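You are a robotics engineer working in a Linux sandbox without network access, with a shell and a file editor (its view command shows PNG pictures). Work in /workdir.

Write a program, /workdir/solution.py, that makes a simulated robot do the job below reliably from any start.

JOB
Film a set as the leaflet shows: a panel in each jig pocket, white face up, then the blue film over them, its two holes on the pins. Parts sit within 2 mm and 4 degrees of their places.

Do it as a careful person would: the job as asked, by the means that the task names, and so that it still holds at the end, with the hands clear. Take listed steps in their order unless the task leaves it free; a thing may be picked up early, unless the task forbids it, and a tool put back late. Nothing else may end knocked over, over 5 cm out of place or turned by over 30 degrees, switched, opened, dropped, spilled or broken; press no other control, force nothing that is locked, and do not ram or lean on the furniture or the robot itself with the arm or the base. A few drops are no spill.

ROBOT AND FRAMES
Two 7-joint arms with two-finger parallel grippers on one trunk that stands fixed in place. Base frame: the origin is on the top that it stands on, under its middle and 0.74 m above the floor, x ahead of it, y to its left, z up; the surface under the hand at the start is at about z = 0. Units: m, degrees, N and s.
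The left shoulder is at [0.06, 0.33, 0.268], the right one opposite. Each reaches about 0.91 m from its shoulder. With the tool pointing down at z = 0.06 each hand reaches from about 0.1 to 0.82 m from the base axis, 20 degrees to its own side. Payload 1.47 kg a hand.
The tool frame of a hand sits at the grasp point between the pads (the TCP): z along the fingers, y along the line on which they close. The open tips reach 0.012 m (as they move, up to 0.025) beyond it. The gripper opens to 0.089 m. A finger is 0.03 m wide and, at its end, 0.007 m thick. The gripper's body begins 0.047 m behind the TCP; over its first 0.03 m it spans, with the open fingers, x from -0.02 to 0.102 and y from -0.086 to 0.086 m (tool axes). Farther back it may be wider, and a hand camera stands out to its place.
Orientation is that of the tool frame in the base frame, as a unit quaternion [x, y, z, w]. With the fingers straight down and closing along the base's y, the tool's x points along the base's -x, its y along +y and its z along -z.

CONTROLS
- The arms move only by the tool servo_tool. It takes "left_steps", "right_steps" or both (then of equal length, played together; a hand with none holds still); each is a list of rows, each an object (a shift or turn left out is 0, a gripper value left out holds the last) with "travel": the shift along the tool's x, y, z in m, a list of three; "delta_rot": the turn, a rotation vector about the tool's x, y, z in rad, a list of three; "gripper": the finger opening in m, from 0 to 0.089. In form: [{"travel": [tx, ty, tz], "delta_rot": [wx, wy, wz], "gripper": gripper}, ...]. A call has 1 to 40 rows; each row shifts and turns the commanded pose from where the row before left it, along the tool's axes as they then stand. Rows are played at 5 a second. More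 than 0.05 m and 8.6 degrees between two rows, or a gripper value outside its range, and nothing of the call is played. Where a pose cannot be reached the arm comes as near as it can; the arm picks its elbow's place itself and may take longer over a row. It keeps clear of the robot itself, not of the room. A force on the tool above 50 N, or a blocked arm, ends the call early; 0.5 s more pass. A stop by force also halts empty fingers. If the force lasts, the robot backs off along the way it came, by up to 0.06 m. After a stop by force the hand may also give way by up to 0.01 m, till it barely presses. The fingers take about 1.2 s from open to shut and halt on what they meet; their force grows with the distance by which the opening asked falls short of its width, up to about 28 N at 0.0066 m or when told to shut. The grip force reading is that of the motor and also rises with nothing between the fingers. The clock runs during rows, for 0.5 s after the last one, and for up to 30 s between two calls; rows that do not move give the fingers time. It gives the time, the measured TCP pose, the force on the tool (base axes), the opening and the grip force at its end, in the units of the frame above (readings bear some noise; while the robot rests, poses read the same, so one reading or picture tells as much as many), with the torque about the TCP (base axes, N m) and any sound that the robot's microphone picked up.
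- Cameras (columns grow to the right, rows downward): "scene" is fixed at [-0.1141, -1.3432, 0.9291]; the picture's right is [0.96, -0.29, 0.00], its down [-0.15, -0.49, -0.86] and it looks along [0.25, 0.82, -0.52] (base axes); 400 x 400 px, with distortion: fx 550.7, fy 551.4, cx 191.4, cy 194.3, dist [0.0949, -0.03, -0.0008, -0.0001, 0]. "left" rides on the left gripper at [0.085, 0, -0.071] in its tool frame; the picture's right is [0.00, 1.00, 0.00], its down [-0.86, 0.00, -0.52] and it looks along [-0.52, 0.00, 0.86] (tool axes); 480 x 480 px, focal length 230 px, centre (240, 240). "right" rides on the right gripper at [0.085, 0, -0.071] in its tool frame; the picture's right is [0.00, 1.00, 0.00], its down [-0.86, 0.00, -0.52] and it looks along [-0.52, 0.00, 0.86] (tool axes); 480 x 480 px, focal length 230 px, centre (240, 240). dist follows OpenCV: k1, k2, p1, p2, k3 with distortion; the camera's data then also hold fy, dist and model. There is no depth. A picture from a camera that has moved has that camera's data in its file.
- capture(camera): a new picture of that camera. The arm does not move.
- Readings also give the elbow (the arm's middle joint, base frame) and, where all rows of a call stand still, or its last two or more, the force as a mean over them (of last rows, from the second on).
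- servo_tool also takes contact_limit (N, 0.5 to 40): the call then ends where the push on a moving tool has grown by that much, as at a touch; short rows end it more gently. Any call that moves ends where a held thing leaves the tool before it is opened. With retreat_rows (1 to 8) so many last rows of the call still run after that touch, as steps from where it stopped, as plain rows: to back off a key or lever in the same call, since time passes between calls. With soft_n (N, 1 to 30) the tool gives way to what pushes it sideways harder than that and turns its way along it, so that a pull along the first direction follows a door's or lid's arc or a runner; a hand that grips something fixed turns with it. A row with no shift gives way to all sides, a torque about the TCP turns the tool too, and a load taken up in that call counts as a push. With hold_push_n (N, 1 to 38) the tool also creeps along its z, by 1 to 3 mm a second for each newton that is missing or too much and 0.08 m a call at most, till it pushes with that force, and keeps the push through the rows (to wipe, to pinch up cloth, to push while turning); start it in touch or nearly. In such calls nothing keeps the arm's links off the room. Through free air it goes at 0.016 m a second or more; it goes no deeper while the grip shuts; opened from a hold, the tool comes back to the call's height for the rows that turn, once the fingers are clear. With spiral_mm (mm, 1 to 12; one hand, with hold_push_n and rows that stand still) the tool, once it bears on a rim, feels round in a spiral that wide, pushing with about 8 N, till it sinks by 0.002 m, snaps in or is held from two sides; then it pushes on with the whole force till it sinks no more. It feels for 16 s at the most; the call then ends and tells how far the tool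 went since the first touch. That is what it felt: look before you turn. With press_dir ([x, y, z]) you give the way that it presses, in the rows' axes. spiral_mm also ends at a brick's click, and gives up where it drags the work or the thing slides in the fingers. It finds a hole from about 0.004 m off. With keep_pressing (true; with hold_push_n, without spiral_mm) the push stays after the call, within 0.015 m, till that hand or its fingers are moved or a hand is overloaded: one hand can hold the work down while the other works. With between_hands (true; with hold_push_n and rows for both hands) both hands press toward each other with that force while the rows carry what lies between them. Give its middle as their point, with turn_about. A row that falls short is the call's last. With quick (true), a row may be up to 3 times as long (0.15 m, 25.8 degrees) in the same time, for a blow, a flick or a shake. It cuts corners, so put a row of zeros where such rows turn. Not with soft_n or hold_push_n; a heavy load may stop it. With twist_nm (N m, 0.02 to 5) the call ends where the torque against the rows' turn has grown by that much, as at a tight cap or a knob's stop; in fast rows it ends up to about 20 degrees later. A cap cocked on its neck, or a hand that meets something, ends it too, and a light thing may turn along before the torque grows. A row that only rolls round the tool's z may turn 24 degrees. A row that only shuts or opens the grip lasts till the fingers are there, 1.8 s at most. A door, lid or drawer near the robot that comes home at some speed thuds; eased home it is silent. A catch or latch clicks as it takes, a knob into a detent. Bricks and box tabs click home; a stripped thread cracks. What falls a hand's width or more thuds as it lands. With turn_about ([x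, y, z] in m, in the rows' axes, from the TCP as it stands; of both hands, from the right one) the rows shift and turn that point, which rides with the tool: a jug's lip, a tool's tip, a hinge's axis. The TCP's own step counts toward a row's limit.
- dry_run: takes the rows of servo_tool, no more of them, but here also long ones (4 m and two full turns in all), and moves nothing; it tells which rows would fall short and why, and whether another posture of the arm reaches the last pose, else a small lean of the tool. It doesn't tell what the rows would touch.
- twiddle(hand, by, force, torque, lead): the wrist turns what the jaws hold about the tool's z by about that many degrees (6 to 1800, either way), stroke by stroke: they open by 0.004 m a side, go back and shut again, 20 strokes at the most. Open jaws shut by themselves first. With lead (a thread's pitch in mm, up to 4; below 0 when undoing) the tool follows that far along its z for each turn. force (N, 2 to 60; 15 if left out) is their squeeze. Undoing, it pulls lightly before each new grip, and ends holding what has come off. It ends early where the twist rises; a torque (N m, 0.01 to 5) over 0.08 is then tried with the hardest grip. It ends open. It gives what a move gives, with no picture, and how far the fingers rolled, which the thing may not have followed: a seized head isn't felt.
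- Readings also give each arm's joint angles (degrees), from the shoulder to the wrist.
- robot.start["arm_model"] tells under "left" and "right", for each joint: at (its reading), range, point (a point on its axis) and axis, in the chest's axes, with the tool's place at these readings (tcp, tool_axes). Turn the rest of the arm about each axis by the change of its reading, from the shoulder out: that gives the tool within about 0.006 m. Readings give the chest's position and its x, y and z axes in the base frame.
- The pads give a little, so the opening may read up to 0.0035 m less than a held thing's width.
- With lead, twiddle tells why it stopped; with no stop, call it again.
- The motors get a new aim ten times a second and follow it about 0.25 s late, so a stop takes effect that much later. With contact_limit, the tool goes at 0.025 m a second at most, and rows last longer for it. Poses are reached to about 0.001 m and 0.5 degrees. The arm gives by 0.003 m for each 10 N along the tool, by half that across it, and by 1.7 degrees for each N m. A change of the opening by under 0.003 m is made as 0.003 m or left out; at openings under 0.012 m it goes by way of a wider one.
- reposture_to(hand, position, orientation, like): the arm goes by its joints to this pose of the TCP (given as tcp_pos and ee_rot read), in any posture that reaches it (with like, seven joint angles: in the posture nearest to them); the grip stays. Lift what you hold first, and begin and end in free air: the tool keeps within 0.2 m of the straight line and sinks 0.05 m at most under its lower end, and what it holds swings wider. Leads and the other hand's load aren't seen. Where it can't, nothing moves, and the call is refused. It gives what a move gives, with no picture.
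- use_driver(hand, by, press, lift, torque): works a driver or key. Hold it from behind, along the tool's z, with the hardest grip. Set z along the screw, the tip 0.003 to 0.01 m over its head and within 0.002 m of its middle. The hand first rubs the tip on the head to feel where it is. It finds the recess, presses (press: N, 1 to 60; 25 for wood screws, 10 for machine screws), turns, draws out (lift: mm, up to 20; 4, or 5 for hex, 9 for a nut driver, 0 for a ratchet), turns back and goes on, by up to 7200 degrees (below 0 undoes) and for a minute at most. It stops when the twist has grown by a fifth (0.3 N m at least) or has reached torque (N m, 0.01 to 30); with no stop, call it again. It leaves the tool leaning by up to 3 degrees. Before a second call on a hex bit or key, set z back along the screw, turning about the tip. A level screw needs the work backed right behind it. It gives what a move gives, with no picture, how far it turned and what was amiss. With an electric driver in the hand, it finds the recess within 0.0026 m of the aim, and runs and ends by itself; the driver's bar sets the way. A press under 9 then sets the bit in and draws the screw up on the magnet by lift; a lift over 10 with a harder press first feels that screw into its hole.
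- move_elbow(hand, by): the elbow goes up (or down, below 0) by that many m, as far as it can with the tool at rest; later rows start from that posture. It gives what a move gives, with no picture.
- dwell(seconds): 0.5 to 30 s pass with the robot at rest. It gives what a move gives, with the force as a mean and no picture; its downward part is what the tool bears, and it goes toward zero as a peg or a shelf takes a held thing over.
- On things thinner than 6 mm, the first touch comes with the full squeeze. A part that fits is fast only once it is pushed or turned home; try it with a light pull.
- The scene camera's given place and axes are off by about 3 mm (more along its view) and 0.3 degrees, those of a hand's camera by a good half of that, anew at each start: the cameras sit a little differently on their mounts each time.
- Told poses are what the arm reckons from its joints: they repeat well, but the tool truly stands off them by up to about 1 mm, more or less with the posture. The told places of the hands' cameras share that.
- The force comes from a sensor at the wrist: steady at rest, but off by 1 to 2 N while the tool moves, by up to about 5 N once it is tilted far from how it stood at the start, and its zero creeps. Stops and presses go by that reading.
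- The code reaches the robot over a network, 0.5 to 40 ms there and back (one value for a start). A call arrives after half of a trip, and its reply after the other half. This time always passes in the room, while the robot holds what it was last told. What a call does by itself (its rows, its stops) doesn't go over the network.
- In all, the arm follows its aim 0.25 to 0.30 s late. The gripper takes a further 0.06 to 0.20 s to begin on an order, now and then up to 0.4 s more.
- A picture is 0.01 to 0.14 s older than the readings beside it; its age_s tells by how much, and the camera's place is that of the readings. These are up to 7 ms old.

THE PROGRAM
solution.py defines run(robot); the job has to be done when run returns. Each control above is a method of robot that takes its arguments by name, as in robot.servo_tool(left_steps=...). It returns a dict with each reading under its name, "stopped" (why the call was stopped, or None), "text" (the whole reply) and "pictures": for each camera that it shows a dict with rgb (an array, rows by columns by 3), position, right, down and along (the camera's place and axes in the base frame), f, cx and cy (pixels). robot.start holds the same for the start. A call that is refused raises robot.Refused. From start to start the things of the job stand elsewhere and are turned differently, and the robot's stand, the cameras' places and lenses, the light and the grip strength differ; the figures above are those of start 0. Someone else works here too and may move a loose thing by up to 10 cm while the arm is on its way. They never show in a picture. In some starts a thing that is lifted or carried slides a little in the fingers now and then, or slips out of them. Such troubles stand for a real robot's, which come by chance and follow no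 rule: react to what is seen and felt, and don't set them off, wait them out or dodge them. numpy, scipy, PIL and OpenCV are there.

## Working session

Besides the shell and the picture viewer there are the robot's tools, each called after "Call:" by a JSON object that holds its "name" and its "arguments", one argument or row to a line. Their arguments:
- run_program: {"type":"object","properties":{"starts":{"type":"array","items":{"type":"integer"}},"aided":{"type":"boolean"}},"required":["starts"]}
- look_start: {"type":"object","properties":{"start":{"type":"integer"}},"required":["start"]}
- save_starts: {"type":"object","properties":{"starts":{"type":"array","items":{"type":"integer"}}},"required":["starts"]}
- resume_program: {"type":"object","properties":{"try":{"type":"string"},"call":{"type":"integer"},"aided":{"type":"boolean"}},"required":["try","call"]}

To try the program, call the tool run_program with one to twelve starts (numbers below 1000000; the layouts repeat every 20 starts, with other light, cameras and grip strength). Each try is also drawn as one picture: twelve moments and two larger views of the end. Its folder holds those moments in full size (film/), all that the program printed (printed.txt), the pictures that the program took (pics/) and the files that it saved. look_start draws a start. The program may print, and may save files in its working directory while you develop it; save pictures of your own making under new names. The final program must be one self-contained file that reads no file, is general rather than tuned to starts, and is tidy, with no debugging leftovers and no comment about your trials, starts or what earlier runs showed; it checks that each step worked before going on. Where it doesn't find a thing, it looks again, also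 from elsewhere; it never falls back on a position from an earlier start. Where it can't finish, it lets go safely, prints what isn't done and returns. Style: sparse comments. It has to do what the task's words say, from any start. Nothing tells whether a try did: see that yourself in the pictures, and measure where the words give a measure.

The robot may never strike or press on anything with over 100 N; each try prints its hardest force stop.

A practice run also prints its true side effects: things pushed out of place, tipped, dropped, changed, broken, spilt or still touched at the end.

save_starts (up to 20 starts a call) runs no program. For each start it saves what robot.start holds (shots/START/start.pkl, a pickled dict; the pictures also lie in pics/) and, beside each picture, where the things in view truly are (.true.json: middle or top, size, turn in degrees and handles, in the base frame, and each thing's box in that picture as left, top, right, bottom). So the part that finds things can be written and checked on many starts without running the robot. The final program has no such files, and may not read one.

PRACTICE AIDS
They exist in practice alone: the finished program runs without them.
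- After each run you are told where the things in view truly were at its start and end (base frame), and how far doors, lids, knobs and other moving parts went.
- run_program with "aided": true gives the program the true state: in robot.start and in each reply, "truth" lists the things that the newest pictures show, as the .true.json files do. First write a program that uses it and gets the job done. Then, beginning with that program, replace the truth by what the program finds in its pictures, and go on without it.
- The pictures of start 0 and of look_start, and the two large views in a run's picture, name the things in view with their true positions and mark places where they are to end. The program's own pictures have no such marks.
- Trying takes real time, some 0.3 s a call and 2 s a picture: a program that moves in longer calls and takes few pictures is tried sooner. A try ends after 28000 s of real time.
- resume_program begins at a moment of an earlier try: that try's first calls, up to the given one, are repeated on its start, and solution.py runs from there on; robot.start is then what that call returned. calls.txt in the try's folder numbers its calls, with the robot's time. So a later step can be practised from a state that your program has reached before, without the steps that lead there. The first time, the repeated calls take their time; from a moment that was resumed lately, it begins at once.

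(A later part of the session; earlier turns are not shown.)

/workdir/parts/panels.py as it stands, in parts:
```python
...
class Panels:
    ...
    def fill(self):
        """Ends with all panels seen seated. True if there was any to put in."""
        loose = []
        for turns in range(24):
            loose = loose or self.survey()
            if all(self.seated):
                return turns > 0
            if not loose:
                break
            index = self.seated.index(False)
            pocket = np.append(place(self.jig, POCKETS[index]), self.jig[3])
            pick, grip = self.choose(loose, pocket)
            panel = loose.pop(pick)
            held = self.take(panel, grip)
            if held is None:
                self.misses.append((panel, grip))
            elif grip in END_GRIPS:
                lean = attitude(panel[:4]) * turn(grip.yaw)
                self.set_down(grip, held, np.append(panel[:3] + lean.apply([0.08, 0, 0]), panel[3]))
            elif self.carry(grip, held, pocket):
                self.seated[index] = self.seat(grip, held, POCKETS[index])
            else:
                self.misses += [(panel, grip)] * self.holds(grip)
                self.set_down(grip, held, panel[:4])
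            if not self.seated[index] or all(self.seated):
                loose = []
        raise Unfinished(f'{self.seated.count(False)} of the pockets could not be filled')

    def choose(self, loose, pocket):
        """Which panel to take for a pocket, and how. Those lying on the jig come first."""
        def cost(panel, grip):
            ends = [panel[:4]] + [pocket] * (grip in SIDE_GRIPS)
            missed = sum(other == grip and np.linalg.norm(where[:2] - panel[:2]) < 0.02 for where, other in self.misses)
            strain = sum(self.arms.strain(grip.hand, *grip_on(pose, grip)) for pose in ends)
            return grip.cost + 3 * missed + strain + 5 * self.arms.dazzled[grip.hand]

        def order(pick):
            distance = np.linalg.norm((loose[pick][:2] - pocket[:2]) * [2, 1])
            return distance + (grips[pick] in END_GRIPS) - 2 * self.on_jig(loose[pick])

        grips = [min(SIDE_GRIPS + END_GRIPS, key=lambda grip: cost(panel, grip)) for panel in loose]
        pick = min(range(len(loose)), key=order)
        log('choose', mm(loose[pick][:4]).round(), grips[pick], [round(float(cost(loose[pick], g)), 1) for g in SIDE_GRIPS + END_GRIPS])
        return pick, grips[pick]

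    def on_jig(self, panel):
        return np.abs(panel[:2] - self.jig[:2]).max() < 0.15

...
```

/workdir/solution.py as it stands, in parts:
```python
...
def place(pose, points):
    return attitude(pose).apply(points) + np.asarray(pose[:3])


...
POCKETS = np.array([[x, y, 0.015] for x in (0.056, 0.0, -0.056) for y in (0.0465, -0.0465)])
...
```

```bash
cd /workdir && cat parts/sheet.py
```

```text
SURVEY = (('right', (0.42, -0.42), -90), ('right', (0.1, -0.56), -180), ('right', (0.25, -0.2), -45),
          ('right', (0.55, -0.5), -60), ('left', (0.3, 0.1), 45), ('left', (0.3, 0.4), 90))
TAB_GRIP = 0.029  # the TCP over the film's face when it holds a tab
SPAN = 0.2105  # from TCP to TCP with the film taut
PIN_TIP = 0.0236
NUDGES = 0.0012 * np.array([[-1, 0, 0], [1, 0, 0], [0, 1, 0], [0, -1, 0]])  # for a ring that hangs on its pin's tip
FLAT = 0.013  # with its tabs' feet this low the film lies on the panels
LOW = 0.08  # at this height the drooping sides of the spread film clear the pins
HIGH = 0.2  # and at this height it clears them even if it hangs from one tab
CARRY = 0.19  # no higher over the table: the further it falls, the harder it sticks
SIDE_BY_SIDE = 0.27  # the tray lies so far to the jig's left, the board so far to its right


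def at_height(pose, z):
    return np.array([pose[0], pose[1], z, pose[3]])


def both_tabs(film, span):
    return {hand: (place(film, [0, side * span / 2, TAB_GRIP]), down(film[3])) for hand, side in SIDE.items()}


class Film:
    """Both hands' work: the film, held by its tabs, onto the pins."""

    def __init__(self, arms, jig):
        self.arms, self.jig = arms, jig
        self.pose = None
        self.tried, self.idle = [], None

    def locate(self):
        """Finds the film, looking first where it was last known."""
        arms, views = self.arms, []
        plan, again = list(SURVEY), 2
        if self.pose is not None:
            plan[:0] = self.viewpoints(self.pose)
        while plan:
            hand, spot, yaw = plan.pop(0)
            arms.make_room(hand)
            views = views[-2:] + [arms.look_down(hand, spot, 0.42, yaw, 15)]
            score, rough = spot_film(views, spot, 0.32)
            self.pose = read_film(views, rough) if score > 0.55 else None
            log('film', round(score, 2), mm(rough), mm(self.pose))
            if self.pose is not None:
                return
            if score > 0.45 and again:
                plan[:0], again = self.viewpoints(rough), again - 1
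        raise Unfinished('the film was not found lying flat')

    def viewpoints(self, film):
        hand = 'left' if film[1] > 0 else 'right'
        return [(hand, film[:2], polar(hand, film)[1] + SIDE[hand] * yaw) for yaw in (60, 120)]

    def strain_of_both(self, film):
        return excess((abs(wrap(film[3] - self.jig[3])) - 25) / 5) + sum(
            self.arms.strain(hand, end_of(film, side)[:3], down(film[3]), -150) for hand, side in SIDE.items())

    def covers_jig(self, film, margin=0.0):
        points = place(film, box_corners(np.linspace(-FILM[0], FILM[0], 9), np.linspace(-FILM[1], FILM[1], 9), [0]))
        return (np.abs(points[:, :2] - self.jig[:2]) < np.add((0.095, 0.12), margin)).all(axis=1).any()

    def resting_place(self, hand, side, flip, sides, for_both):
        """The best pose beside the jig for laying the film down with that hold on it, and its cost."""
        options = []
        for beside, dx, dy, yaw in itertools.product(sides, (-0.09, -0.06, -0.03, 0, 0.02), (-0.035, -0.02, 0),
                                                     (-24, -12, 0, 12, 24)):
            goal = self.jig + [dx, beside * (SIDE_BY_SIDE + dy), 0.01, yaw]
            if self.covers_jig(goal, 0.008):
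                continue
            start, end = end_of(goal, -0.4 * side)[:3], end_of(goal, side)[:3]
            near = wrist(hand, end, goal[3] + flip)
            laying = sum(self.arms.strain(hand, point, down(goal[3] + flip), near) for point in (start + UP * 0.2, end))
            uneven = abs(dx) * 10 + abs(dy) * 10 + abs(yaw) / 30 + 4.5 * (beside > 0)
            options.append((laying + uneven + for_both * self.strain_of_both(goal), goal))
        return min(options, key=lambda option: option[0])

    def plan_move(self, sides, for_both):
        """The easiest tab, way of holding it and resting place."""
        options = []
        for side, flip in itertools.product((1, -1), (0, 180)):
            tab = end_of(self.pose, side)[:3]
            cost, goal = self.resting_place('right', side, flip, sides, for_both)
            cost += 10 * sum(np.linalg.norm((tab - other)[:2]) < 0.02 for other in self.tried)
            options.append((cost + self.arms.strain('right', tab, down(self.pose[3] + flip)), side, flip, goal))
        log('  plans', [(round(float(o[0]), 1), o[1], o[2], mm(o[3]).round().tolist()) for o in sorted(options, key=lambda option: option[0])[:1]])
        return min(options, key=lambda option: option[0])[1:]

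    def reach_tab(self, hand, side, flip=0, near=None):
        """Brings the open fingers round a tab without pressing the film, which would stick. Gives its foot, or None."""
        arms, foot, views, rims = self.arms, end_of(self.pose, side), [], []
        rot = down(foot[3] + flip)
        arms.grip({hand: 0.04})
        arms.swing(hand, within_reach(hand, np.append(foot[:2], max(arms.aim[hand][0][2], 0.15)), rot), rot, near=near)
        above = foot[:3] + UP * 0.14
        lean = min((15, 0), key=lambda pitch: arms.strain(hand, above, down(foot[3] + flip, pitch)) - pitch / 10)
        for height, pitch in ((0.14, lean), (0.07, lean - 15), (0.11, lean + 5), (0.08, lean - 22)):
            rot = down(foot[3] + flip, pitch)
            arms.go(hand, within_reach(hand, place(foot, [0, -side * 0.004, height]), rot), rot)
            views.append(arms.look(hand))
            foot, sure = fit_flap(views, foot, side)
            rim = fit_end(views, foot, side)
            if rim is not None:
                foot[3], rims = rim[3], rims + [rim]
            log('  end', hand, mm(rim), mm(foot), sure)
            if sure:
                break
        else:  # glare hides the flap: go by the film's rim
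            steady = [a for a, b in itertools.combinations(rims[::-1], 2) if np.linalg.norm((a - b)[:3]) < 0.002]
            if not steady:
                return None
            foot = steady[0]
        rot = down(foot[3] + flip)
        arms.go(hand, foot[:3] + UP * 0.06, rot)
        if not arms.reached(hand, foot[:3] + UP * 0.06):
            return None
        if not arms.go(hand, foot[:3] + UP * TAB_GRIP, rot, 0.003, contact_limit=3.0):
            foot[2] = arms.pose(hand)[0][2] - tip_reach(0.04)
            both('  touched', mm(foot))
        arms.settle({hand: (foot[:3] + UP * TAB_GRIP, rot)}, 0.001, 2)
        return foot

    def holds(self, hand):
        return 0.0003 < self.arms.opening(hand) < 0.01

    def let_go(self, *hands):
        arms = self.arms
        arms.grip({hand: 0.022 for hand in hands})
        arms.line({hand: (arms.aim[hand][0] + UP * 0.045, arms.aim[hand][1]) for hand in hands}, 0.015)

    def follow(self, ways, height, floor):
        """Raises or lowers the held tabs to a height. Each drifts along its way and yields to the film's pull."""
        arms = self.arms
        for _ in range(80):
            shifts = {}
            for hand, way in ways.items():
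                force, z = arms.force(hand) - self.idle[hand], arms.pose(hand)[0][2] - TAB_GRIP
                if np.linalg.norm(force) > 35 or not self.holds(hand):
                    return False
                most = 0.004 if z - floor < 0.015 or np.linalg.norm(force) > 4 else 0.01
                step = np.clip(height - z, -min(most, 0.006) * (force[2] < 2.5), most)
                shifts[hand] = step * (UP + way * np.clip((z - floor) / 0.03, 0, 1)) + force * [0.0003, 0.0003, 0]
            if np.linalg.norm(force) > 4: log('    peel', [(round(1000 * arms.pose(h)[0][2]), (arms.force(h) - self.idle[h]).round().tolist()) for h in ways])
            if all(np.abs(shift).max() < 0.0012 for shift in shifts.values()):
                return True
            if not arms.pull(shifts):
                return False
        return False

    def pinch(self, *hands):
        self.idle = {hand: self.arms.force(hand) for hand in SIDE}
        self.arms.grip({hand: 0.0 for hand in hands})
        return all(self.holds(hand) for hand in hands)

    def move(self, side, flip, goal):
        """Takes the film by one tab with the right hand and lays it beside the jig."""
        self.arms.make_room('right')
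        self.tried.append(end_of(self.pose, side)[:3])
        if self.reach_tab('right', side, flip) is not None and self.pinch('right'):
            if self.hang('right', turn(self.pose[3]).apply([0, -side * 0.11, 0])):
                self.roll_down('right', side, flip, goal)
        self.let_go('right')

    def hang(self, hand, inward):
        """Peels the film off from its held end and draws it back behind the fence."""
        arms = self.arms
        position, rot = arms.aim[hand]
        top = position + inward
        radius = polar(hand, top)[0]
        top[:2] += (top[:2] - SHOULDER[hand]) * (np.clip(radius, 0.23, 0.64) / radius - 1)
        floor = position[2] - TAB_GRIP
        if floor < CARRY and not self.follow({hand: (top - position) / CARRY}, CARRY, floor):
            return False
        position = arms.aim[hand][0]
        return arms.go(hand, np.array([min(position[0], arms.fence), *position[1:]]), rot, 0.02)

    def roll_down(self, hand, side, flip, goal):
        """Lays the hanging film from its free end on, drawing it straight."""
        arms, yaw = self.arms, goal[3] + flip
        start, end = end_of(goal, -0.4 * side)[:3], end_of(goal, side)[:3]
        if self.holds(hand):
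            arms.swing(hand, np.append(start[:2], arms.aim[hand][0][2]), down(yaw), 0.02, wrist(hand, end, yaw))
        if self.holds(hand):
            beyond = np.append(end_of(goal, -0.75 * side)[:2], CARRY + TAB_GRIP + 0.03)  # clear of the tray's ribs
            arms.go(hand, within_reach(hand, beyond, down(yaw)), down(yaw), 0.012)
            self.idle[hand] = arms.force(hand)
            arms.go(hand, end_of(goal, 0.68 * side)[:3] + UP * (TAB_GRIP + 0.07), down(yaw), 0.012)
        laid = self.follow({hand: turn(goal[3]).apply([0, -side * 0.5, 0])}, end[2] + 0.004, end[2] - 0.005)
        self.pose = goal if laid else np.append(arms.pose(hand)[0][:2], goal[2:])
        log('  laid', arms.opening(hand), arms.force(hand), mm(arms.pose(hand)[0] - end))

    def lift(self):
        """Peels the film off with a tab in each hand and brings it, a little slack, over the jig."""
        arms, ends = self.arms, {}
        for hand in SIDE:
            arms.park(hand)
        for hand, side in SIDE.items():
            ends[hand] = self.reach_tab(hand, side, near=-150)
            if ends[hand] is None:
                return self.let_go(*ends)
        if not self.pinch(*SIDE):
            return self.let_go(*SIDE)
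        start = (ends['left'] + ends['right']) / 2
        inward = {hand: turn(start[3]).apply([0, -side * 0.2, 0]) for hand, side in SIDE.items()}
        freed = self.follow(inward, LOW, start[2])
        if not self.keeps_hold():
            return False
        if not freed:
            return self.let_go(*SIDE)
        route = [(at_height(start, LOW), 0.005)]
        if not self.nearly_on():
            tops = [at_height(start + share * (self.jig - start), HIGH) for share in (0, 0.15, 0.3, 0.45)]
            top = min(tops, key=lambda top: self.strain_of_both(top) + 20 * np.linalg.norm((top - start)[:2]))
            route += [(top, 0.02), (at_height(self.jig, HIGH), 0.02)]
        for pose, step in route + [(at_height(self.jig, LOW), 0.02)]:
            arms.line(both_tabs(pose, SPAN - 0.005), step)
            log('  lift', mm(pose).round(), [(arms.opening(hand), arms.force(hand)) for hand in SIDE])
            if not self.keeps_hold():
                return False
        return True

    def keeps_hold(self):
        """True if both tabs are still held; else lays the film aside with the hand that has it."""
        arms, held = self.arms, [hand for hand in SIDE if self.holds(hand)]
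        if len(held) == 2:
            return True
        self.let_go(*[hand for hand in SIDE if hand not in held])
        for hand in held:
            side, tab = SIDE[hand], arms.pose(hand)[0]
            if tab[2] < CARRY and np.linalg.norm(tab[:2] - end_of(self.jig, side)[:2]) < 0.03:
                self.peel_off_panel(hand)
            arms.park(OTHER[hand])
            if self.hang(hand, np.array([0, -side * 0.11, 0])):
                self.roll_down(hand, side, 0, self.resting_place(hand, side, 0, (1, -1), True)[1])
            self.let_go(hand)
        return False

    def tip_over(self, hand, y, z):
        """The pose of shut fingers whose tips are over the middle panel on that hand's side."""
        side = SIDE[hand]
        return place(self.jig, [0, side * y, POCKETS[0, 2] + z + tip_reach(0)]), down(self.jig[3] - side * 90)

    def dropped_edge(self, hand):
        """How far from the jig's middle the end lies that this hand has lost."""
        arms = self.arms
        arms.grip({hand: 0.0})
        arms.go(hand, self.tip_over(hand, 0.17, 0.08)[0], arms.aim[hand][1])
        arms.swing(hand, *self.tip_over(hand, 0.14, 0.05))
        view = arms.look(hand)
        ys = np.arange(0.115, -0.01, -0.001)
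        lines = box_corners((-0.036, -0.028, 0.03, 0.038), SIDE[hand] * ys, [POCKETS[0, 2]])
        lines = place(self.jig, lines).reshape(4, -1, 3)
        return ys[(view.sample(view.blue, lines).mean(axis=0) > 0.4).argmax()]

    def bare_panel(self, hand, edge):
        """Takes a dropped end again and slides it inwards, level, until the panel under it shows."""
        arms, side, other = self.arms, SIDE[hand], OTHER[hand]
        inward = turn(self.jig[3]).apply([0, -side, 0])
        arms.go(hand, *self.tip_over(hand, 0.17, 0.1))
        arms.shift(other, -0.003 * (inward + UP))  # taut, the film would tip the panel out of its pocket
        self.pose = np.append(place(self.jig, [0, side * (edge - FILM[1]), POCKETS[0, 2]]), self.jig[3])
        if self.reach_tab(hand, side, near=-150) is not None and self.pinch(hand):
            start, far = arms.pose(hand)[0], arms.aim[other][0]
            base = place(self.jig, [0, 0, POCKETS[0, 2] + TAB_GRIP])
            arms.shift(hand, -UP * 0.003)
            for _ in range(50):
                slid = max((arms.pose(hand)[0] - start) @ inward, 0)
                log('  slide', round(slid * 1000, 1), arms.force(hand), arms.force(other), mm(arms.pose(other)[0]))
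                length = np.linalg.norm(far - base) + 0.65 * slid
                height = base[2] + np.sqrt(length ** 2 - np.linalg.norm((far - base)[:2]) ** 2)
                arms.go(other, np.append(far[:2], height), arms.aim[other][1])
                force = arms.force(hand) - self.idle[hand]
                if edge - slid < 0.06 or np.linalg.norm(force) > 32:
                    break
                arms.pull({hand: inward * 0.002 + UP * 0.0002 * (force[2] - 11)})
        self.let_go(hand)

    def peel_off_panel(self, hand):
        """A dropped end sticks to the panel under it: the free hand holds that down while the other lifts the film."""
        arms, free = self.arms, OTHER[hand]
        edge = self.dropped_edge(free)
        both('  film edge', edge, 'held at', mm(arms.pose(hand)[0]))
        if edge > 0.063:
            self.bare_panel(free, edge)
            edge = self.dropped_edge(free)
        y = max(edge + 0.0165, 0.075)
        for out, z, step in ((0.015, 0.04, 0.04), (0.015, 0.004, 0.01), (0, 0.003, 0.005), (0, -0.007, 0.003)):
            arms.go(free, *self.tip_over(free, y + out, z), step)
        log('  press', mm(arms.pose(free)[0] - self.tip_over(free, y, 0)[0]), arms.force(free))
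        top = place(self.jig, [0, SIDE[hand] * 0.06, HIGH + TAB_GRIP])
        arms.go(hand, top, arms.aim[hand][1], 0.005, contact_limit=25)
        log('  peeled', mm(arms.pose(hand)[0]), arms.force(hand), arms.force(free))
        arms.go(free, *self.tip_over(free, y, 0.01), 0.005)
        arms.go(free, *self.tip_over(free, 0.17, 0.08))

    def see_ring(self, hand, droop):
        """The ring beside a held tab, or None. Its size gives its height only roughly, so the pin's tip bounds that."""
        view = self.arms.look(hand)
        for sag in (droop, 0.0, 0.02):
            from_tab = HOLE * [1, SIDE[hand], 1] - [0, SIDE[hand] * FILM[1], TAB_GRIP + sag]
            ring = fit_ring(view, view.tcp + turn(heading(view.rot)).apply(from_tab))
            if ring is not None:
                highest = max(view.tcp[2] - TAB_GRIP - 0.012, PIN_TIP)
                return np.append(view.on_plane(view.project(ring), min(ring[2], highest))[:2], ring[2])
        return None

    def ring_error(self, view, pin):
        """How far a ring that lies on the panels is from its pin; infinite if it isn't made out."""
        pin = np.append(pin[:2], 0.0155)
        ring = fit_ring(view, pin)
        both('  ring', None if ring is None else (mm(ring - pin), mm(view.on_plane(view.project(ring), pin[2]) - pin)))
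        return np.inf if ring is None else np.linalg.norm(view.on_plane(view.project(ring), pin[2]) - pin)

    def lay(self, pins):
        """Lowers the film step by step, steering each ring onto its pin, and lets go. True if it then lies on both."""
        arms = self.arms
        goals = both_tabs(at_height(self.jig, 0.06), SPAN)
        idle = {hand: arms.force(hand) for hand in SIDE}
        droop, threaded, landed = dict.fromkeys(SIDE, 0.015), dict.fromkeys(SIDE, False), {}
        aims, nudges = dict(pins), {hand: itertools.cycle(NUDGES) for hand in SIDE}
        for _ in range(36):
            arms.settle(goals, 0.0004, 3)
            for hand in [hand for hand in goals if not self.holds(hand)]:
                if self.ring_error(arms.look(hand), pins[hand]) > 0.0028:
                    return self.keeps_hold()
                self.let_go(hand)  # this end has dropped onto its pin; the other hand carries on
                threaded[hand] = landed[hand] = True
                del goals[hand]
            heights = {hand: goals[hand][0][2] - TAB_GRIP for hand in goals}
            for hand, height in heights.items():
                force, shift, sink = arms.force(hand) - idle[hand], np.zeros(3), 0.002
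                borne = force[2] > 2.2
                landed[hand] = borne or height < FLAT + 0.0005
                ring = self.see_ring(hand, droop[hand])
                if ring is not None:
                    threaded[hand] = ring[2] < PIN_TIP - 0.0015 and np.linalg.norm((ring - pins[hand])[:2]) < 0.0028
                hanging = not threaded[hand] and (borne or (ring is not None and height < PIN_TIP - 0.005))
                if hanging:
                    aim = pins[hand] + next(nudges[hand])
                    shift, aims[hand] = aim - aims[hand], aim
                if ring is not None:
                    most = 0.0025 if ring[2] < PIN_TIP + 0.005 else 0.015
                    off = np.clip(ring - aims[hand], -most, most) * [1, 1, 0]
                    shift, droop[hand] = -off * (0.5 if threaded[hand] else 1), height - ring[2]
                    gap = min(ring[2], height - 0.01) - PIN_TIP
                    sink = max(gap - 0.006, 0.003 if np.linalg.norm(off) < 0.0018 else 0.001)
                if hanging:
                    sink = min(height - PIN_TIP - 0.005, 0)
                elif landed[hand] or (height < PIN_TIP and threaded[hand] and not threaded[OTHER[hand]]):
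                    sink = 0
                allowed = np.array([2 if threaded[hand] else 4, 2, 2])
                shift += 0.0003 * (force - np.clip(force, -allowed, allowed))
                height = max(height - sink, heights.get(OTHER[hand], FLAT) - 0.014, FLAT)
                goals[hand] = np.append((arms.pose(hand)[0] + shift)[:2], height + TAB_GRIP), goals[hand][1]
                log('  lay', _, hand, round(heights[hand] * 1000, 1), None if ring is None else (mm(ring - pins[hand] * [1, 1, 0]).round(1), 0), force.round(1), 'T' * bool(threaded[hand]), 'L' * bool(landed[hand]), 'H' * bool(hanging))
            if all(threaded.values()) and all(landed.values()):
                break
        self.let_go(*SIDE)
        self.pose = at_height(self.jig, POCKETS[0, 2])
        return self.on_pins(all(threaded.values()))

    def on_pins(self, threaded):
        """True if the film covers the jig with both rings down; a ring that isn't made out counts as last seen."""
        self.arms.park('right')
        self.arms.rise('left', 0.1)
        errors = np.full(2, np.inf)
        for offset, yaw in (((-0.01, 0), 0), ((-0.04, 0), 20), ((-0.03, 0.02), 45), ((-0.03, -0.03), 30)):
            view = self.arms.look_down('left', self.jig[:2] + offset, 0.17, yaw, 10)
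            if mosaic([view], Grid(self.pose, FILM, 0.004), lambda view: view.blue)[0].mean() < 0.35:
                return False
            pins = place(self.jig, HOLE * [[1, 1, 1], [1, -1, 1]])
            errors = np.minimum(errors, [self.ring_error(view, pin) for pin in pins])
            log('  check', errors * 1000)
            if (errors < 0.0022).all():
                return True
        return all(error < 0.0022 if np.isfinite(error) else threaded for error in errors)

    def nearly_on(self):
        return np.linalg.norm((self.pose - self.jig)[:2]) < 0.015 and abs(wrap(self.pose[3] - self.jig[3])) < 8

    def make_ready(self, panels_in):
        """Gets the film off the jig and, if there is room, to where both hands can take it. True if it was moved."""
        for moves in itertools.count():
            self.locate()
            if panels_in and self.nearly_on():
                return moves > 0
            on_jig = self.covers_jig(self.pose)
            log('  strain', self.strain_of_both(self.pose), on_jig)
            if self.strain_of_both(self.pose) < (8 if self.tried else 6) and not on_jig:
                return moves > 0
            plan = self.plan_move((1, -1), True)
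            if not panels_in and plan[2][1] > self.jig[1]:
                if not on_jig:
                    return moves > 0
                plan = self.plan_move((-1,), False)
            if moves == 10:
                raise Unfinished('the film could not be laid out beside the jig')
            self.move(*plan)
```

```bash
cd /workdir && python - <<'EOF'
p='parts/panels.py'
s=open(p).read()
s=s.replace("""            index = self.seated.index(False)
            pocket =""","""            index = self.next_pocket(loose)
            pocket =""")
s=s.replace("""            if not self.seated[index] or all(self.seated):
                loose = []
""","""            if not self.seated[index] or all(self.seated) or self.on_jig(panel):
                loose = []
""")
s=s.replace('''    def choose(self, loose, pocket):''','''    def next_pocket(self, loose):
        """The first open pocket; if possible not one under a loose panel, which may hide another."""
        def covered(index):
            return any(np.linalg.norm((panel[:3] - place(self.jig, POCKETS[index]))[:2]) < 0.02 for panel in loose)

        return min((index for index, done in enumerate(self.seated) if not done), key=covered)

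    def choose(self, loose, pocket):''')
open(p,'w').write(s)
EOF
bash build.sh && grep -n "def next_pocket" solution.py
```

```text
785:    def next_pocket(self, loose):
```

Call:
{"name": "run_program", "arguments": {
  "starts": [139]
}}

```text
start 139: the program ran to its end; ended at 674 s after 526 calls; force stops 0; side effects: none; picture: runs/114_start139/film.png
truly, at the start (base frame, m): framed light panel middle [0.328, 0.244, 0.014], turned -88.0 degrees; framed light panel middle [0.317, 0.149, 0.014], turned -90.0 degrees; framed light panel middle [0.249, 0.252, 0.014], turned -92.0 degrees; framed light panel middle [0.261, 0.154, 0.014], turned -93.0 degrees; framed light panel middle [0.186, 0.246, 0.014], turned -93.0 degrees; framed light panel middle [0.176, 0.148, 0.014], turned -82.0 degrees; blue tabbed film middle [-0.013, -0.539, 0.013], turned -34.0 degrees; filming leaflet middle [0.488, -0.019, 0.133], turned -86.0 degrees
truly, at the end (base frame, m): blue tabbed film middle [0.25, -0.07, 0.03], turned -90.0 degrees
  no fit in hand
  no fit in hand
  no fit in hand
  no fit in hand
Done: six panels are seated and the film lies on both pins.
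```

```bash
cd /workdir && grep -nE "LOST|short|REPOST|seated \[|placed|ring|check|end " runs/114_start139/log.txt | cut -c1-200 | tail -50; python last.py runs/114_start139 2>&1 | tail -2; cat last.py
```

```text
179:seated [np.True_, np.True_, np.True_, np.True_, np.True_, np.False_] [array([ 195., -114.,   20.,   -0.])]
190:  placed (array([ 0.29, -0.76,  1.99]), array([ 0.33,  1.48, -0.9 ])) True
192:seated [np.True_, np.True_, np.True_, np.True_, np.True_, np.True_] []
198:  end right [  75.78 -598.2     1.68   55.96] [  75.33 -598.72    4.01   55.96] False
199:  [short] right [  72.02 -596.48   74.01] 59.5 12.5 (row 1: joint 1, 2 at its end (1 is at the shoulder); short by 0.024 m and 5.0 degrees) [-175.4, 117.8, 121.6, 163.5, -82.5, 129.1, 102.3]
201:  end right [  75.88 -598.3     1.72   56.01] [  76.06 -598.17    1.     56.01] True
202:  [short] right [  76.06 -598.17   61.  ] 69.7 11.9 (row 1: joint 1, 2 at its end (1 is at the shoulder); short by 0.034 m and 6.0 degrees) [-175.3, 117.7, 120.7, 163.1, -82.8, 129.1, 102.3]
203:  REPOSTURE right [-105.1, 99.8, 154.9, 125.7, -47.7, 145.4, -52.7]
204:  REPOSTURED right [31.9, -73.8, -37.2, 132.0, -38.9, 112.2, -87.1]
210:  end right [ -99.96 -479.04    1.52   55.91] [-100.71 -479.62    2.45   55.91] False
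212:  end right [ -99.84 -479.      1.18   55.8 ] [-100.46 -479.26    1.42   55.8 ] True
214:  [short] right [261.65 138.45 219.16] 753.9 114.2 stopped in row 13 (right hand): the held thing left the tool; the commanded pose is now th [-83.7, -41.4, 1.2, 153.4, 0.6, 67.8, -5.3]
221:  end right [ 153.05 -586.73    1.09   91.5 ] [ 155.02 -586.92    2.41   91.5 ] False
223:  end right [ 153.08 -586.69    1.     91.61] [ 154.02 -586.84    1.17   91.61] True
246:seated [np.True_, np.True_, np.True_, np.True_, np.True_, np.True_] []
248:  end left [292.63 290.16  16.25 -11.67] [293.22 290.15  18.78 -11.67] False
250:  end left None [293.22 290.15  18.78 -11.67] False
252:  end left [292.75 290.3   14.55 -11.67] [293.22 290.15  18.78 -11.67] False
254:  end left [292.97 290.29  14.26 -11.7 ] [293.22 290.15  18.78 -11.7 ] False
256:  end right [248.71  80.89   8.99 -10.92] [247.1   81.13  17.59 -10.92] False
258:  end right [249.05  80.96   7.   -10.98] [250.48  80.46   5.5  -10.98] True
264:  [view] v093_left_see_ring t=634
266:  [view] v094_right_see_ring t=634
268:  [view] v095_left_see_ring t=636
270:  [view] v096_right_see_ring t=636
272:  [view] v097_left_see_ring t=639
274:  [view] v098_right_see_ring t=639
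276:  [view] v099_left_see_ring t=641
278:  [view] v100_right_see_ring t=641
280:  [view] v101_left_see_ring t=643
282:  [view] v102_right_see_ring t=643
284:  [view] v103_left_see_ring t=644
286:  [view] v104_right_see_ring t=644
288:  [view] v105_left_see_ring t=646
290:  [view] v106_right_see_ring t=646
292:  [view] v107_left_see_ring t=647
294:  [view] v108_right_see_ring t=647
296:  [view] v109_left_see_ring t=650
298:  [view] v110_right_see_ring t=650
300:  [view] v111_left_see_ring t=652
302:  [view] v112_right_see_ring t=652
304:  [view] v113_left_see_ring t=653
306:  [view] v114_right_see_ring t=653
308:  [view] v115_left_see_ring t=655
310:  [view] v116_right_see_ring t=655
312:  [view] v117_left_see_ring t=656
314:  [view] v118_right_see_ring t=656
317:  ring (array([ 1.74, -3.84,  5.76]), array([ 0.53, -0.26,  0.  ]))
318:  ring (array([1.39, 3.32, 6.5 ]), array([ 0.01, -0.73,  0.  ]))
319:  check [0.59 0.73]
      ~~~~~~~~~~~~~~~~~~~~~~~~~~~~~~~~~~~~~~~~~~~~~~~~^^^^
IndexError: list index out of range
import cv2, glob, sys, numpy as np
ims=[]
for run in sys.argv[1:]:
    f=sorted(glob.glob(f'runs/{run}/pics/*_left.png'))[-1]
    im=cv2.imread(f)[0:330, 60:420]; im=cv2.resize(im,(480,440),interpolation=cv2.INTER_CUBIC)
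    cv2.putText(im,run.split('_')[1],(4,20),0,.7,(0,255,255),2); ims.append(im)
while len(ims)%4: ims.append(0*ims[0])
cv2.imwrite('v/a.png',np.vstack([np.hstack(ims[i:i+4]) for i in range(0,len(ims),4)]))
```

```bash
cd /workdir && sed -n 178,193p runs/114_start139/log.txt | cut -c1-220; ls runs/114_start139/ runs/114_start139/pics | tail -70 | head -80 | tr '\n' ' '
```

```text
  [view] v070_right_survey t=377
seated [np.True_, np.True_, np.True_, np.True_, np.True_, np.False_] [array([ 195., -114.,   20.,   -0.])]
choose [ 195. -114.   20.   -0.] Grip(hand='right', yaw=90, pitch=20, width=0.038, cost=4) [5.0, 5.5, 7.0, 20.0, 4.0, 5.0, 11.0, 11.0, 6.0, 7.6]
  [view] v071_right_take t=388
panel [ 195.03 -114.17   20.06   -0.41    1.48    1.74] -> [ 193.79 -116.71   18.76    0.07    0.72   -2.41]
  down [-0.79 -0.42  0.02] [0.  0.2 0.6]
  [view] v072_right_seat t=395
  held [  -9.22    0.21   23.05  -89.73    0.96 -159.71] off [-0.16  0.36] [ 0.08 -0.99  0.24] jig [249.56 -69.59   0.55   0.11]
  [view] v073_right_seat t=398
  held [  -9.67    0.02   23.12  -89.88    0.56 -159.2 ] off [ 0.57 -0.05] [0.07 0.42 0.43] jig [249.76 -69.31   0.78   0.01]
  touch [0.11 0.25 0.94]
  [view] v074_right_sees_seated t=403
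  placed (array([ 0.29, -0.76,  1.99]), array([ 0.33,  1.48, -0.9 ])) True
  [view] v075_right_survey t=411
seated [np.True_, np.True_, np.True_, np.True_, np.True_, np.True_] []
  [view] v076_right_locate t=418
457_left.json 457_left.png 462_right.json 462_right.png 469_left.json 469_left.png 471_left.json 471_left.png 473_left.json 473_left.png 475_left.json 475_left.png 483_right.json 483_right.png 485_right.json 485_right.png 508_left.json 508_left.png 509_right.json 509_right.png 513_left.json 513_left.png 514_right.json 514_right.png 518_left.json 518_left.png 519_right.json 519_right.png 524_left.json 524_left.png 525_right.json 525_right.png 528_left.json 528_left.png 529_right.json 529_right.png 531_left.json 531_left.png 532_right.json 532_right.png 536_left.json 536_left.png 537_right.json 537_right.png 540_left.json 540_left.png 541_right.json 541_right.png 545_left.json 545_left.png 546_right.json 546_right.png 550_left.json 550_left.png 551_right.json 551_right.png 553_left.json 553_left.png 554_right.json 554_right.png 558_left.json 558_left.png 559_right.json 559_right.png 561_left.json 561_left.png 562_right.json 562_right.png 570_left.json 570_left.png 
```

View /workdir/runs/114_start139/film.png

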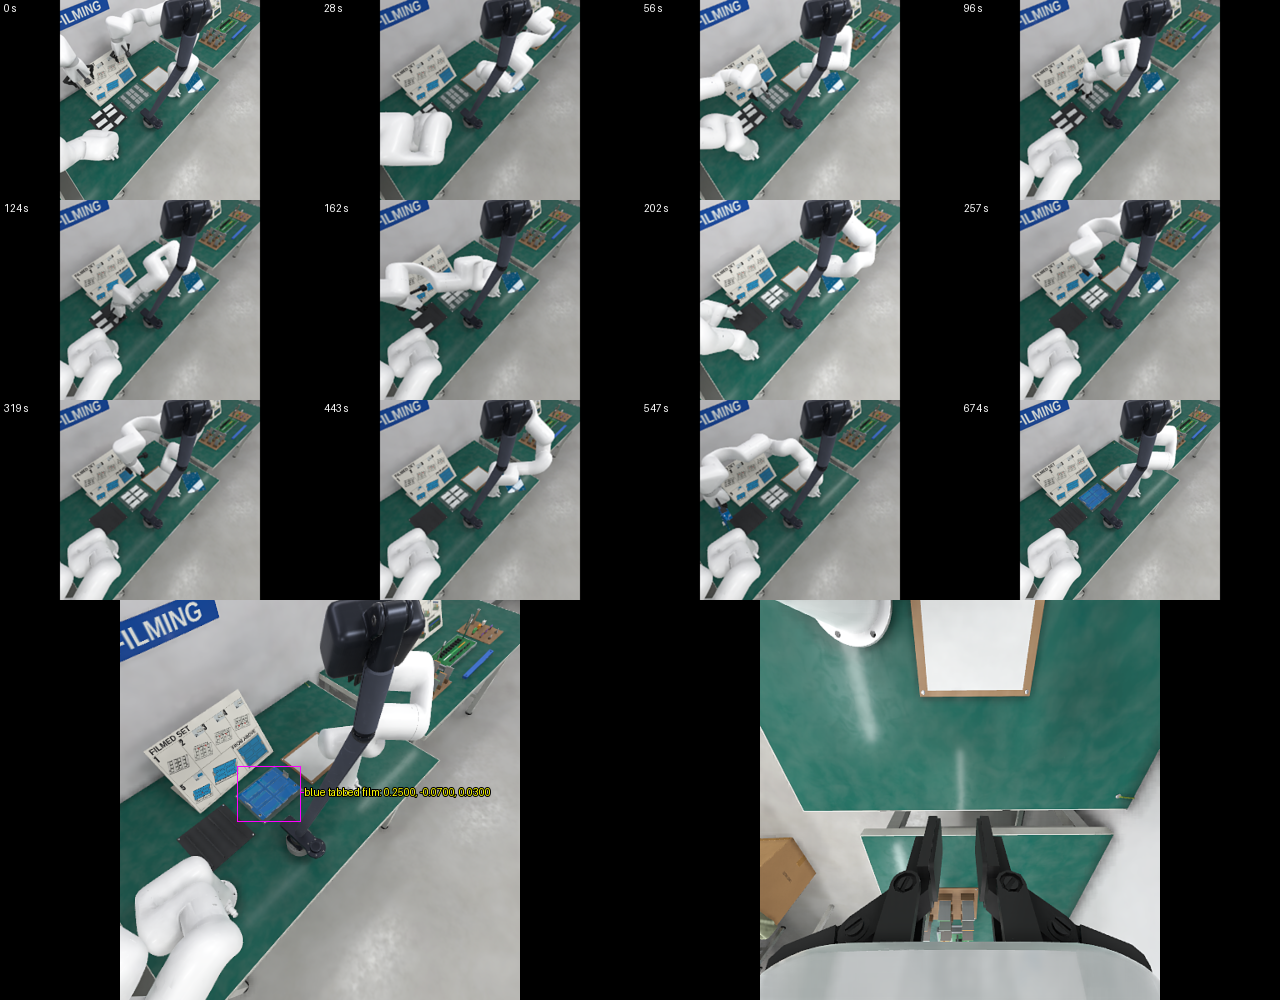

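```bash
cd /workdir && ls runs/114_start139/ | head -20 | tr '\n' ' '; echo; ls runs/114_start139/pics/*_right.png | tr '\n' ' ' | sed 's#runs/114_start139/pics/##g'; grep -n "placed" runs/114_start139/log.txt | cut -c1-120; cat vm.py | head -20
```

```text
calls.txt film film.png log.txt pics printed.txt solution.py state.pkl v000_left_find_jig.pkl v001_right_locate.pkl v002_right_locate.pkl v003_right_calibrate.pkl v004_right_calibrate.pkl v005_right_find_pin.pkl v006_left_calibrate.pkl v007_left_calibrate.pkl v008_left_find_pin.pkl v009_right_survey.pkl v010_left_survey.pkl v011_right_take.pkl 
000_right.png 014_right.png 017_right.png 019_right.png 022_right.png 025_right.png 044_right.png 058_right.png 065_right.png 067_right.png 072_right.png 074_right.png 081_right.png 085_right.png 089_right.png 092_right.png 099_right.png 102_right.png 107_right.png 109_right.png 116_right.png 119_right.png 124_right.png 129_right.png 136_right.png 141_right.png 146_right.png 183_right.png 187_right.png 189_right.png 191_right.png 198_right.png 203_right.png 207_right.png 209_right.png 213_right.png 218_right.png 220_right.png 226_right.png 229_right.png 233_right.png 236_right.png 239_right.png 242_right.png 249_right.png 251_right.png 255_right.png 258_right.png 263_right.png 269_right.png 274_right.png 279_right.png 281_right.png 284_right.png 289_right.png 295_right.png 298_right.png 302_right.png 304_right.png 308_right.png 312_right.png 318_right.png 324_right.png 328_right.png 331_right.png 334_right.png 339_right.png 341_right.png 351_right.png 355_right.png 357_right.png 392_right.png 396_right.png 398_right.png 462_right.png 483_right.png 485_right.png 509_right.png 514_right.png 519_right.png 525_right.png 529_right.png 532_right.png 537_right.png 541_right.png 546_right.png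 551_right.png 554_right.png 559_right.png 562_right.png 37:  placed (array([-0.49,  0.05, -0.43]), array([ 0.06,  1.09, -0.68])) True
48:  placed (array([0.17, 0.28, 1.98]), array([0.09, 1.73, 0.29])) True
59:  placed (array([-0.35, -0.06,  0.77]), array([ 0.16,  1.73, -0.45])) True
70:  placed (array([-0.14,  0.36,  0.58]), array([ 0.28,  1.  , -0.3 ])) True
81:  placed (array([-0.2 , -0.56,  1.57]), array([ 0.59,  0.56, -0.74])) True
96:  placed None False
98:  placed None False
115:  placed (array([ 0.22, -0.45,  2.15]), array([ 0.12,  0.76, -1.59])) False
117:  placed (array([0.22, 0.22, 1.8 ]), array([ 0.13,  0.56, -2.54])) False
132:  placed (array([ 0.  , -2.18,  6.28]), array([ 0.11,  0.35, -2.64])) False
134:  placed (array([ 0.19, -0.15,  1.72]), array([ 0.14,  0.23, -1.53])) False
147:  placed (array([ 0.47, -0.14,  0.91]), array([ 0.13,  0.52, -0.01])) True
160:  placed (array([-0.38, -1.41,  4.85]), array([-0.21,  0.7 , -2.01])) False
162:  placed (array([-0.32,  0.19,  2.08]), array([-0.22,  0.74, -2.36])) False
175:  placed (array([ 0.06, -1.09,  4.47]), array([ 0.13,  0.77, -2.28])) False
177:  placed (array([0.07, 0.22, 1.82]), array([ 0.12,  0.49, -1.99])) False
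190:  placed (array([ 0.29, -0.76,  1.99]), array([ 0.33,  1.48, -0.9 ])) True
import sys,cv2,numpy as np
from dev import *
run=sys.argv[1]; ns=[int(a) for a in sys.argv[2:]]
ims=[]
for n in ns:
    im=V(run,n).rgb[:400,:,::-1].copy(); cv2.putText(im,str(n),(5,20),0,.7,(0,255,255),2); ims.append(im)
while len(ims)%3: ims.append(0*ims[0])
cv2.imwrite('v/a.png',np.vstack([np.hstack(ims[i:i+3]) for i in range(0,len(ims),3)]))
```

```bash
cd /workdir && python - <<'EOF'
import cv2, numpy as np
ims=[]
for n in (312,339,341):
    im=cv2.imread(f'runs/114_start139/pics/{n:03d}_right.png')[20:320,90:390]
    im=cv2.resize(im,(600,600),interpolation=cv2.INTER_CUBIC); cv2.putText(im,str(n),(4,20),0,.7,(0,255,255),2); ims.append(im)
cv2.imwrite('v/a.png',np.hstack(ims))
EOF
sed -n 82,177p runs/114_start139/log.txt | grep -E "choose|seated \[|touch|^panel" | cut -c1-170
```

```text
choose [329. 244.  15.   2.] Grip(hand='left', yaw=90, pitch=20, width=0.038, cost=0) [5.4, 5.9, 7.4, 12.1, 9.9, 28.7, 11.4, 32.9, 15.9, 6.6]
panel [328.97 243.85  15.     1.64] -> [328.14 242.66  17.51   1.67   0.33  -1.29]
  touch [-0.12 -0.15  2.91]
seated [np.True_, np.True_, np.True_, np.True_, np.True_, False] [array([ 195., -115.,   17.,   -0.])]
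choose [ 195. -115.   17.   -0.] Grip(hand='right', yaw=90, pitch=20, width=0.038, cost=4) [5.0, 5.5, 7.0, 20.2, 4.0, 5.0, 11.0, 11.0, 6.0, 7.8]
panel [ 195.07 -115.44   17.43   -0.14    0.55    1.26] -> [ 194.4  -118.76   24.67    0.06    2.6    -4.59]
panel [ 194.4  -118.76   24.67    0.06    2.6    -4.59] -> [ 194.13 -116.38   17.42    0.35    0.38   -1.35]
panel [ 194.13 -116.38   17.42    0.35] -> [ 194.24 -116.1    17.01    0.31    0.28   -0.82]
  touch [0.43 0.2  1.23]
seated [np.True_, np.True_, np.True_, np.True_, np.True_, np.False_] [array([ 194., -115.,   16.,   -0.])]
choose [ 194. -115.   16.   -0.] Grip(hand='right', yaw=90, pitch=20, width=0.038, cost=4) [5.0, 5.5, 7.0, 20.3, 4.0, 5.0, 11.0, 11.0, 6.0, 7.7]
panel [ 194.17 -115.25   16.18   -0.05   10.79    0.83] -> [ 194.04 -118.55   23.5     0.01    0.67   -3.96]
panel [ 194.04 -118.55   23.5     0.01    0.67   -3.96] -> [ 194.02 -117.79   19.74    0.07    1.01   -2.37]
  touch [-0.32  0.58  0.75]
seated [np.True_, np.True_, np.True_, np.True_, np.False_, np.False_] [array([194., -24.,  20.,   1.]), array([ 195., -115.,   20.,   -0.])]
choose [194. -24.  20.   1.] Grip(hand='right', yaw=-90, pitch=20, width=0.038, cost=3) [5.0, 5.5, 7.0, 3.0, 4.0, 5.0, 11.0, 11.0, 6.0, 6.0]
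panel [194.22 -23.54  19.52   1.22   0.69  -2.93] -> [193.11 -23.31  15.16   0.61   0.41  -0.02]
  touch [ 0.73 -0.33 -0.12]
seated [np.True_, np.True_, np.True_, np.True_, np.True_, np.False_] [array([ 195., -115.,   19.,   -0.])]
choose [ 195. -115.   19.   -0.] Grip(hand='right', yaw=90, pitch=20, width=0.038, cost=4) [5.0, 5.5, 7.0, 20.3, 4.0, 5.0, 11.0, 11.0, 6.0, 7.7]
panel [ 194.59 -115.47   18.99   -0.31    1.83    1.5 ] -> [ 194.1  -117.5    20.4     0.11    0.49   -2.24]
  touch [-0.88 -0.11  0.28]
seated [np.True_, np.True_, np.True_, np.True_, np.True_, np.False_] [array([ 193., -116.,   15.,    0.])]
choose [ 193. -116.   15.    0.] Grip(hand='right', yaw=90, pitch=20, width=0.038, cost=4) [5.0, 5.5, 7.0, 20.6, 4.0, 5.0, 11.0, 11.0, 6.0, 7.7]
panel [ 192.99 -115.87   15.      0.  ] -> [ 193.34 -116.43   16.34   -0.18   -0.45   -0.19]
  touch [0.2  0.43 0.16]
```

View /workdir/v/a.png

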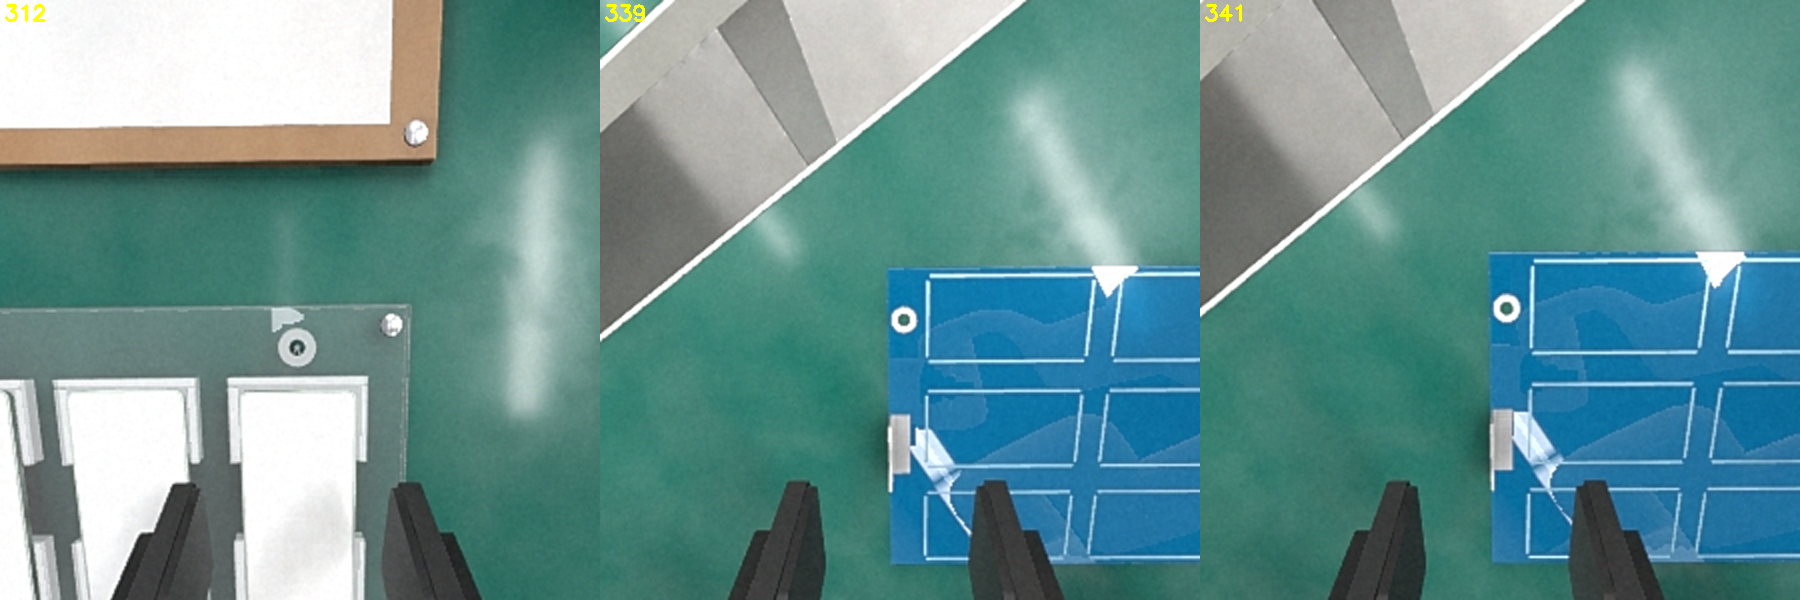

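```bash
cd /workdir && cp -r parts parts_114 && python clean.py && wc -l solution.py && cp solution.py final_e.py && python -m pyflakes solution.py 2>&1 | head
```

```text
unused {'run', '_', '__init__'}
1364 lines; []
leftovers []
1363 solution.py
python3.13: No module named pyflakes
```

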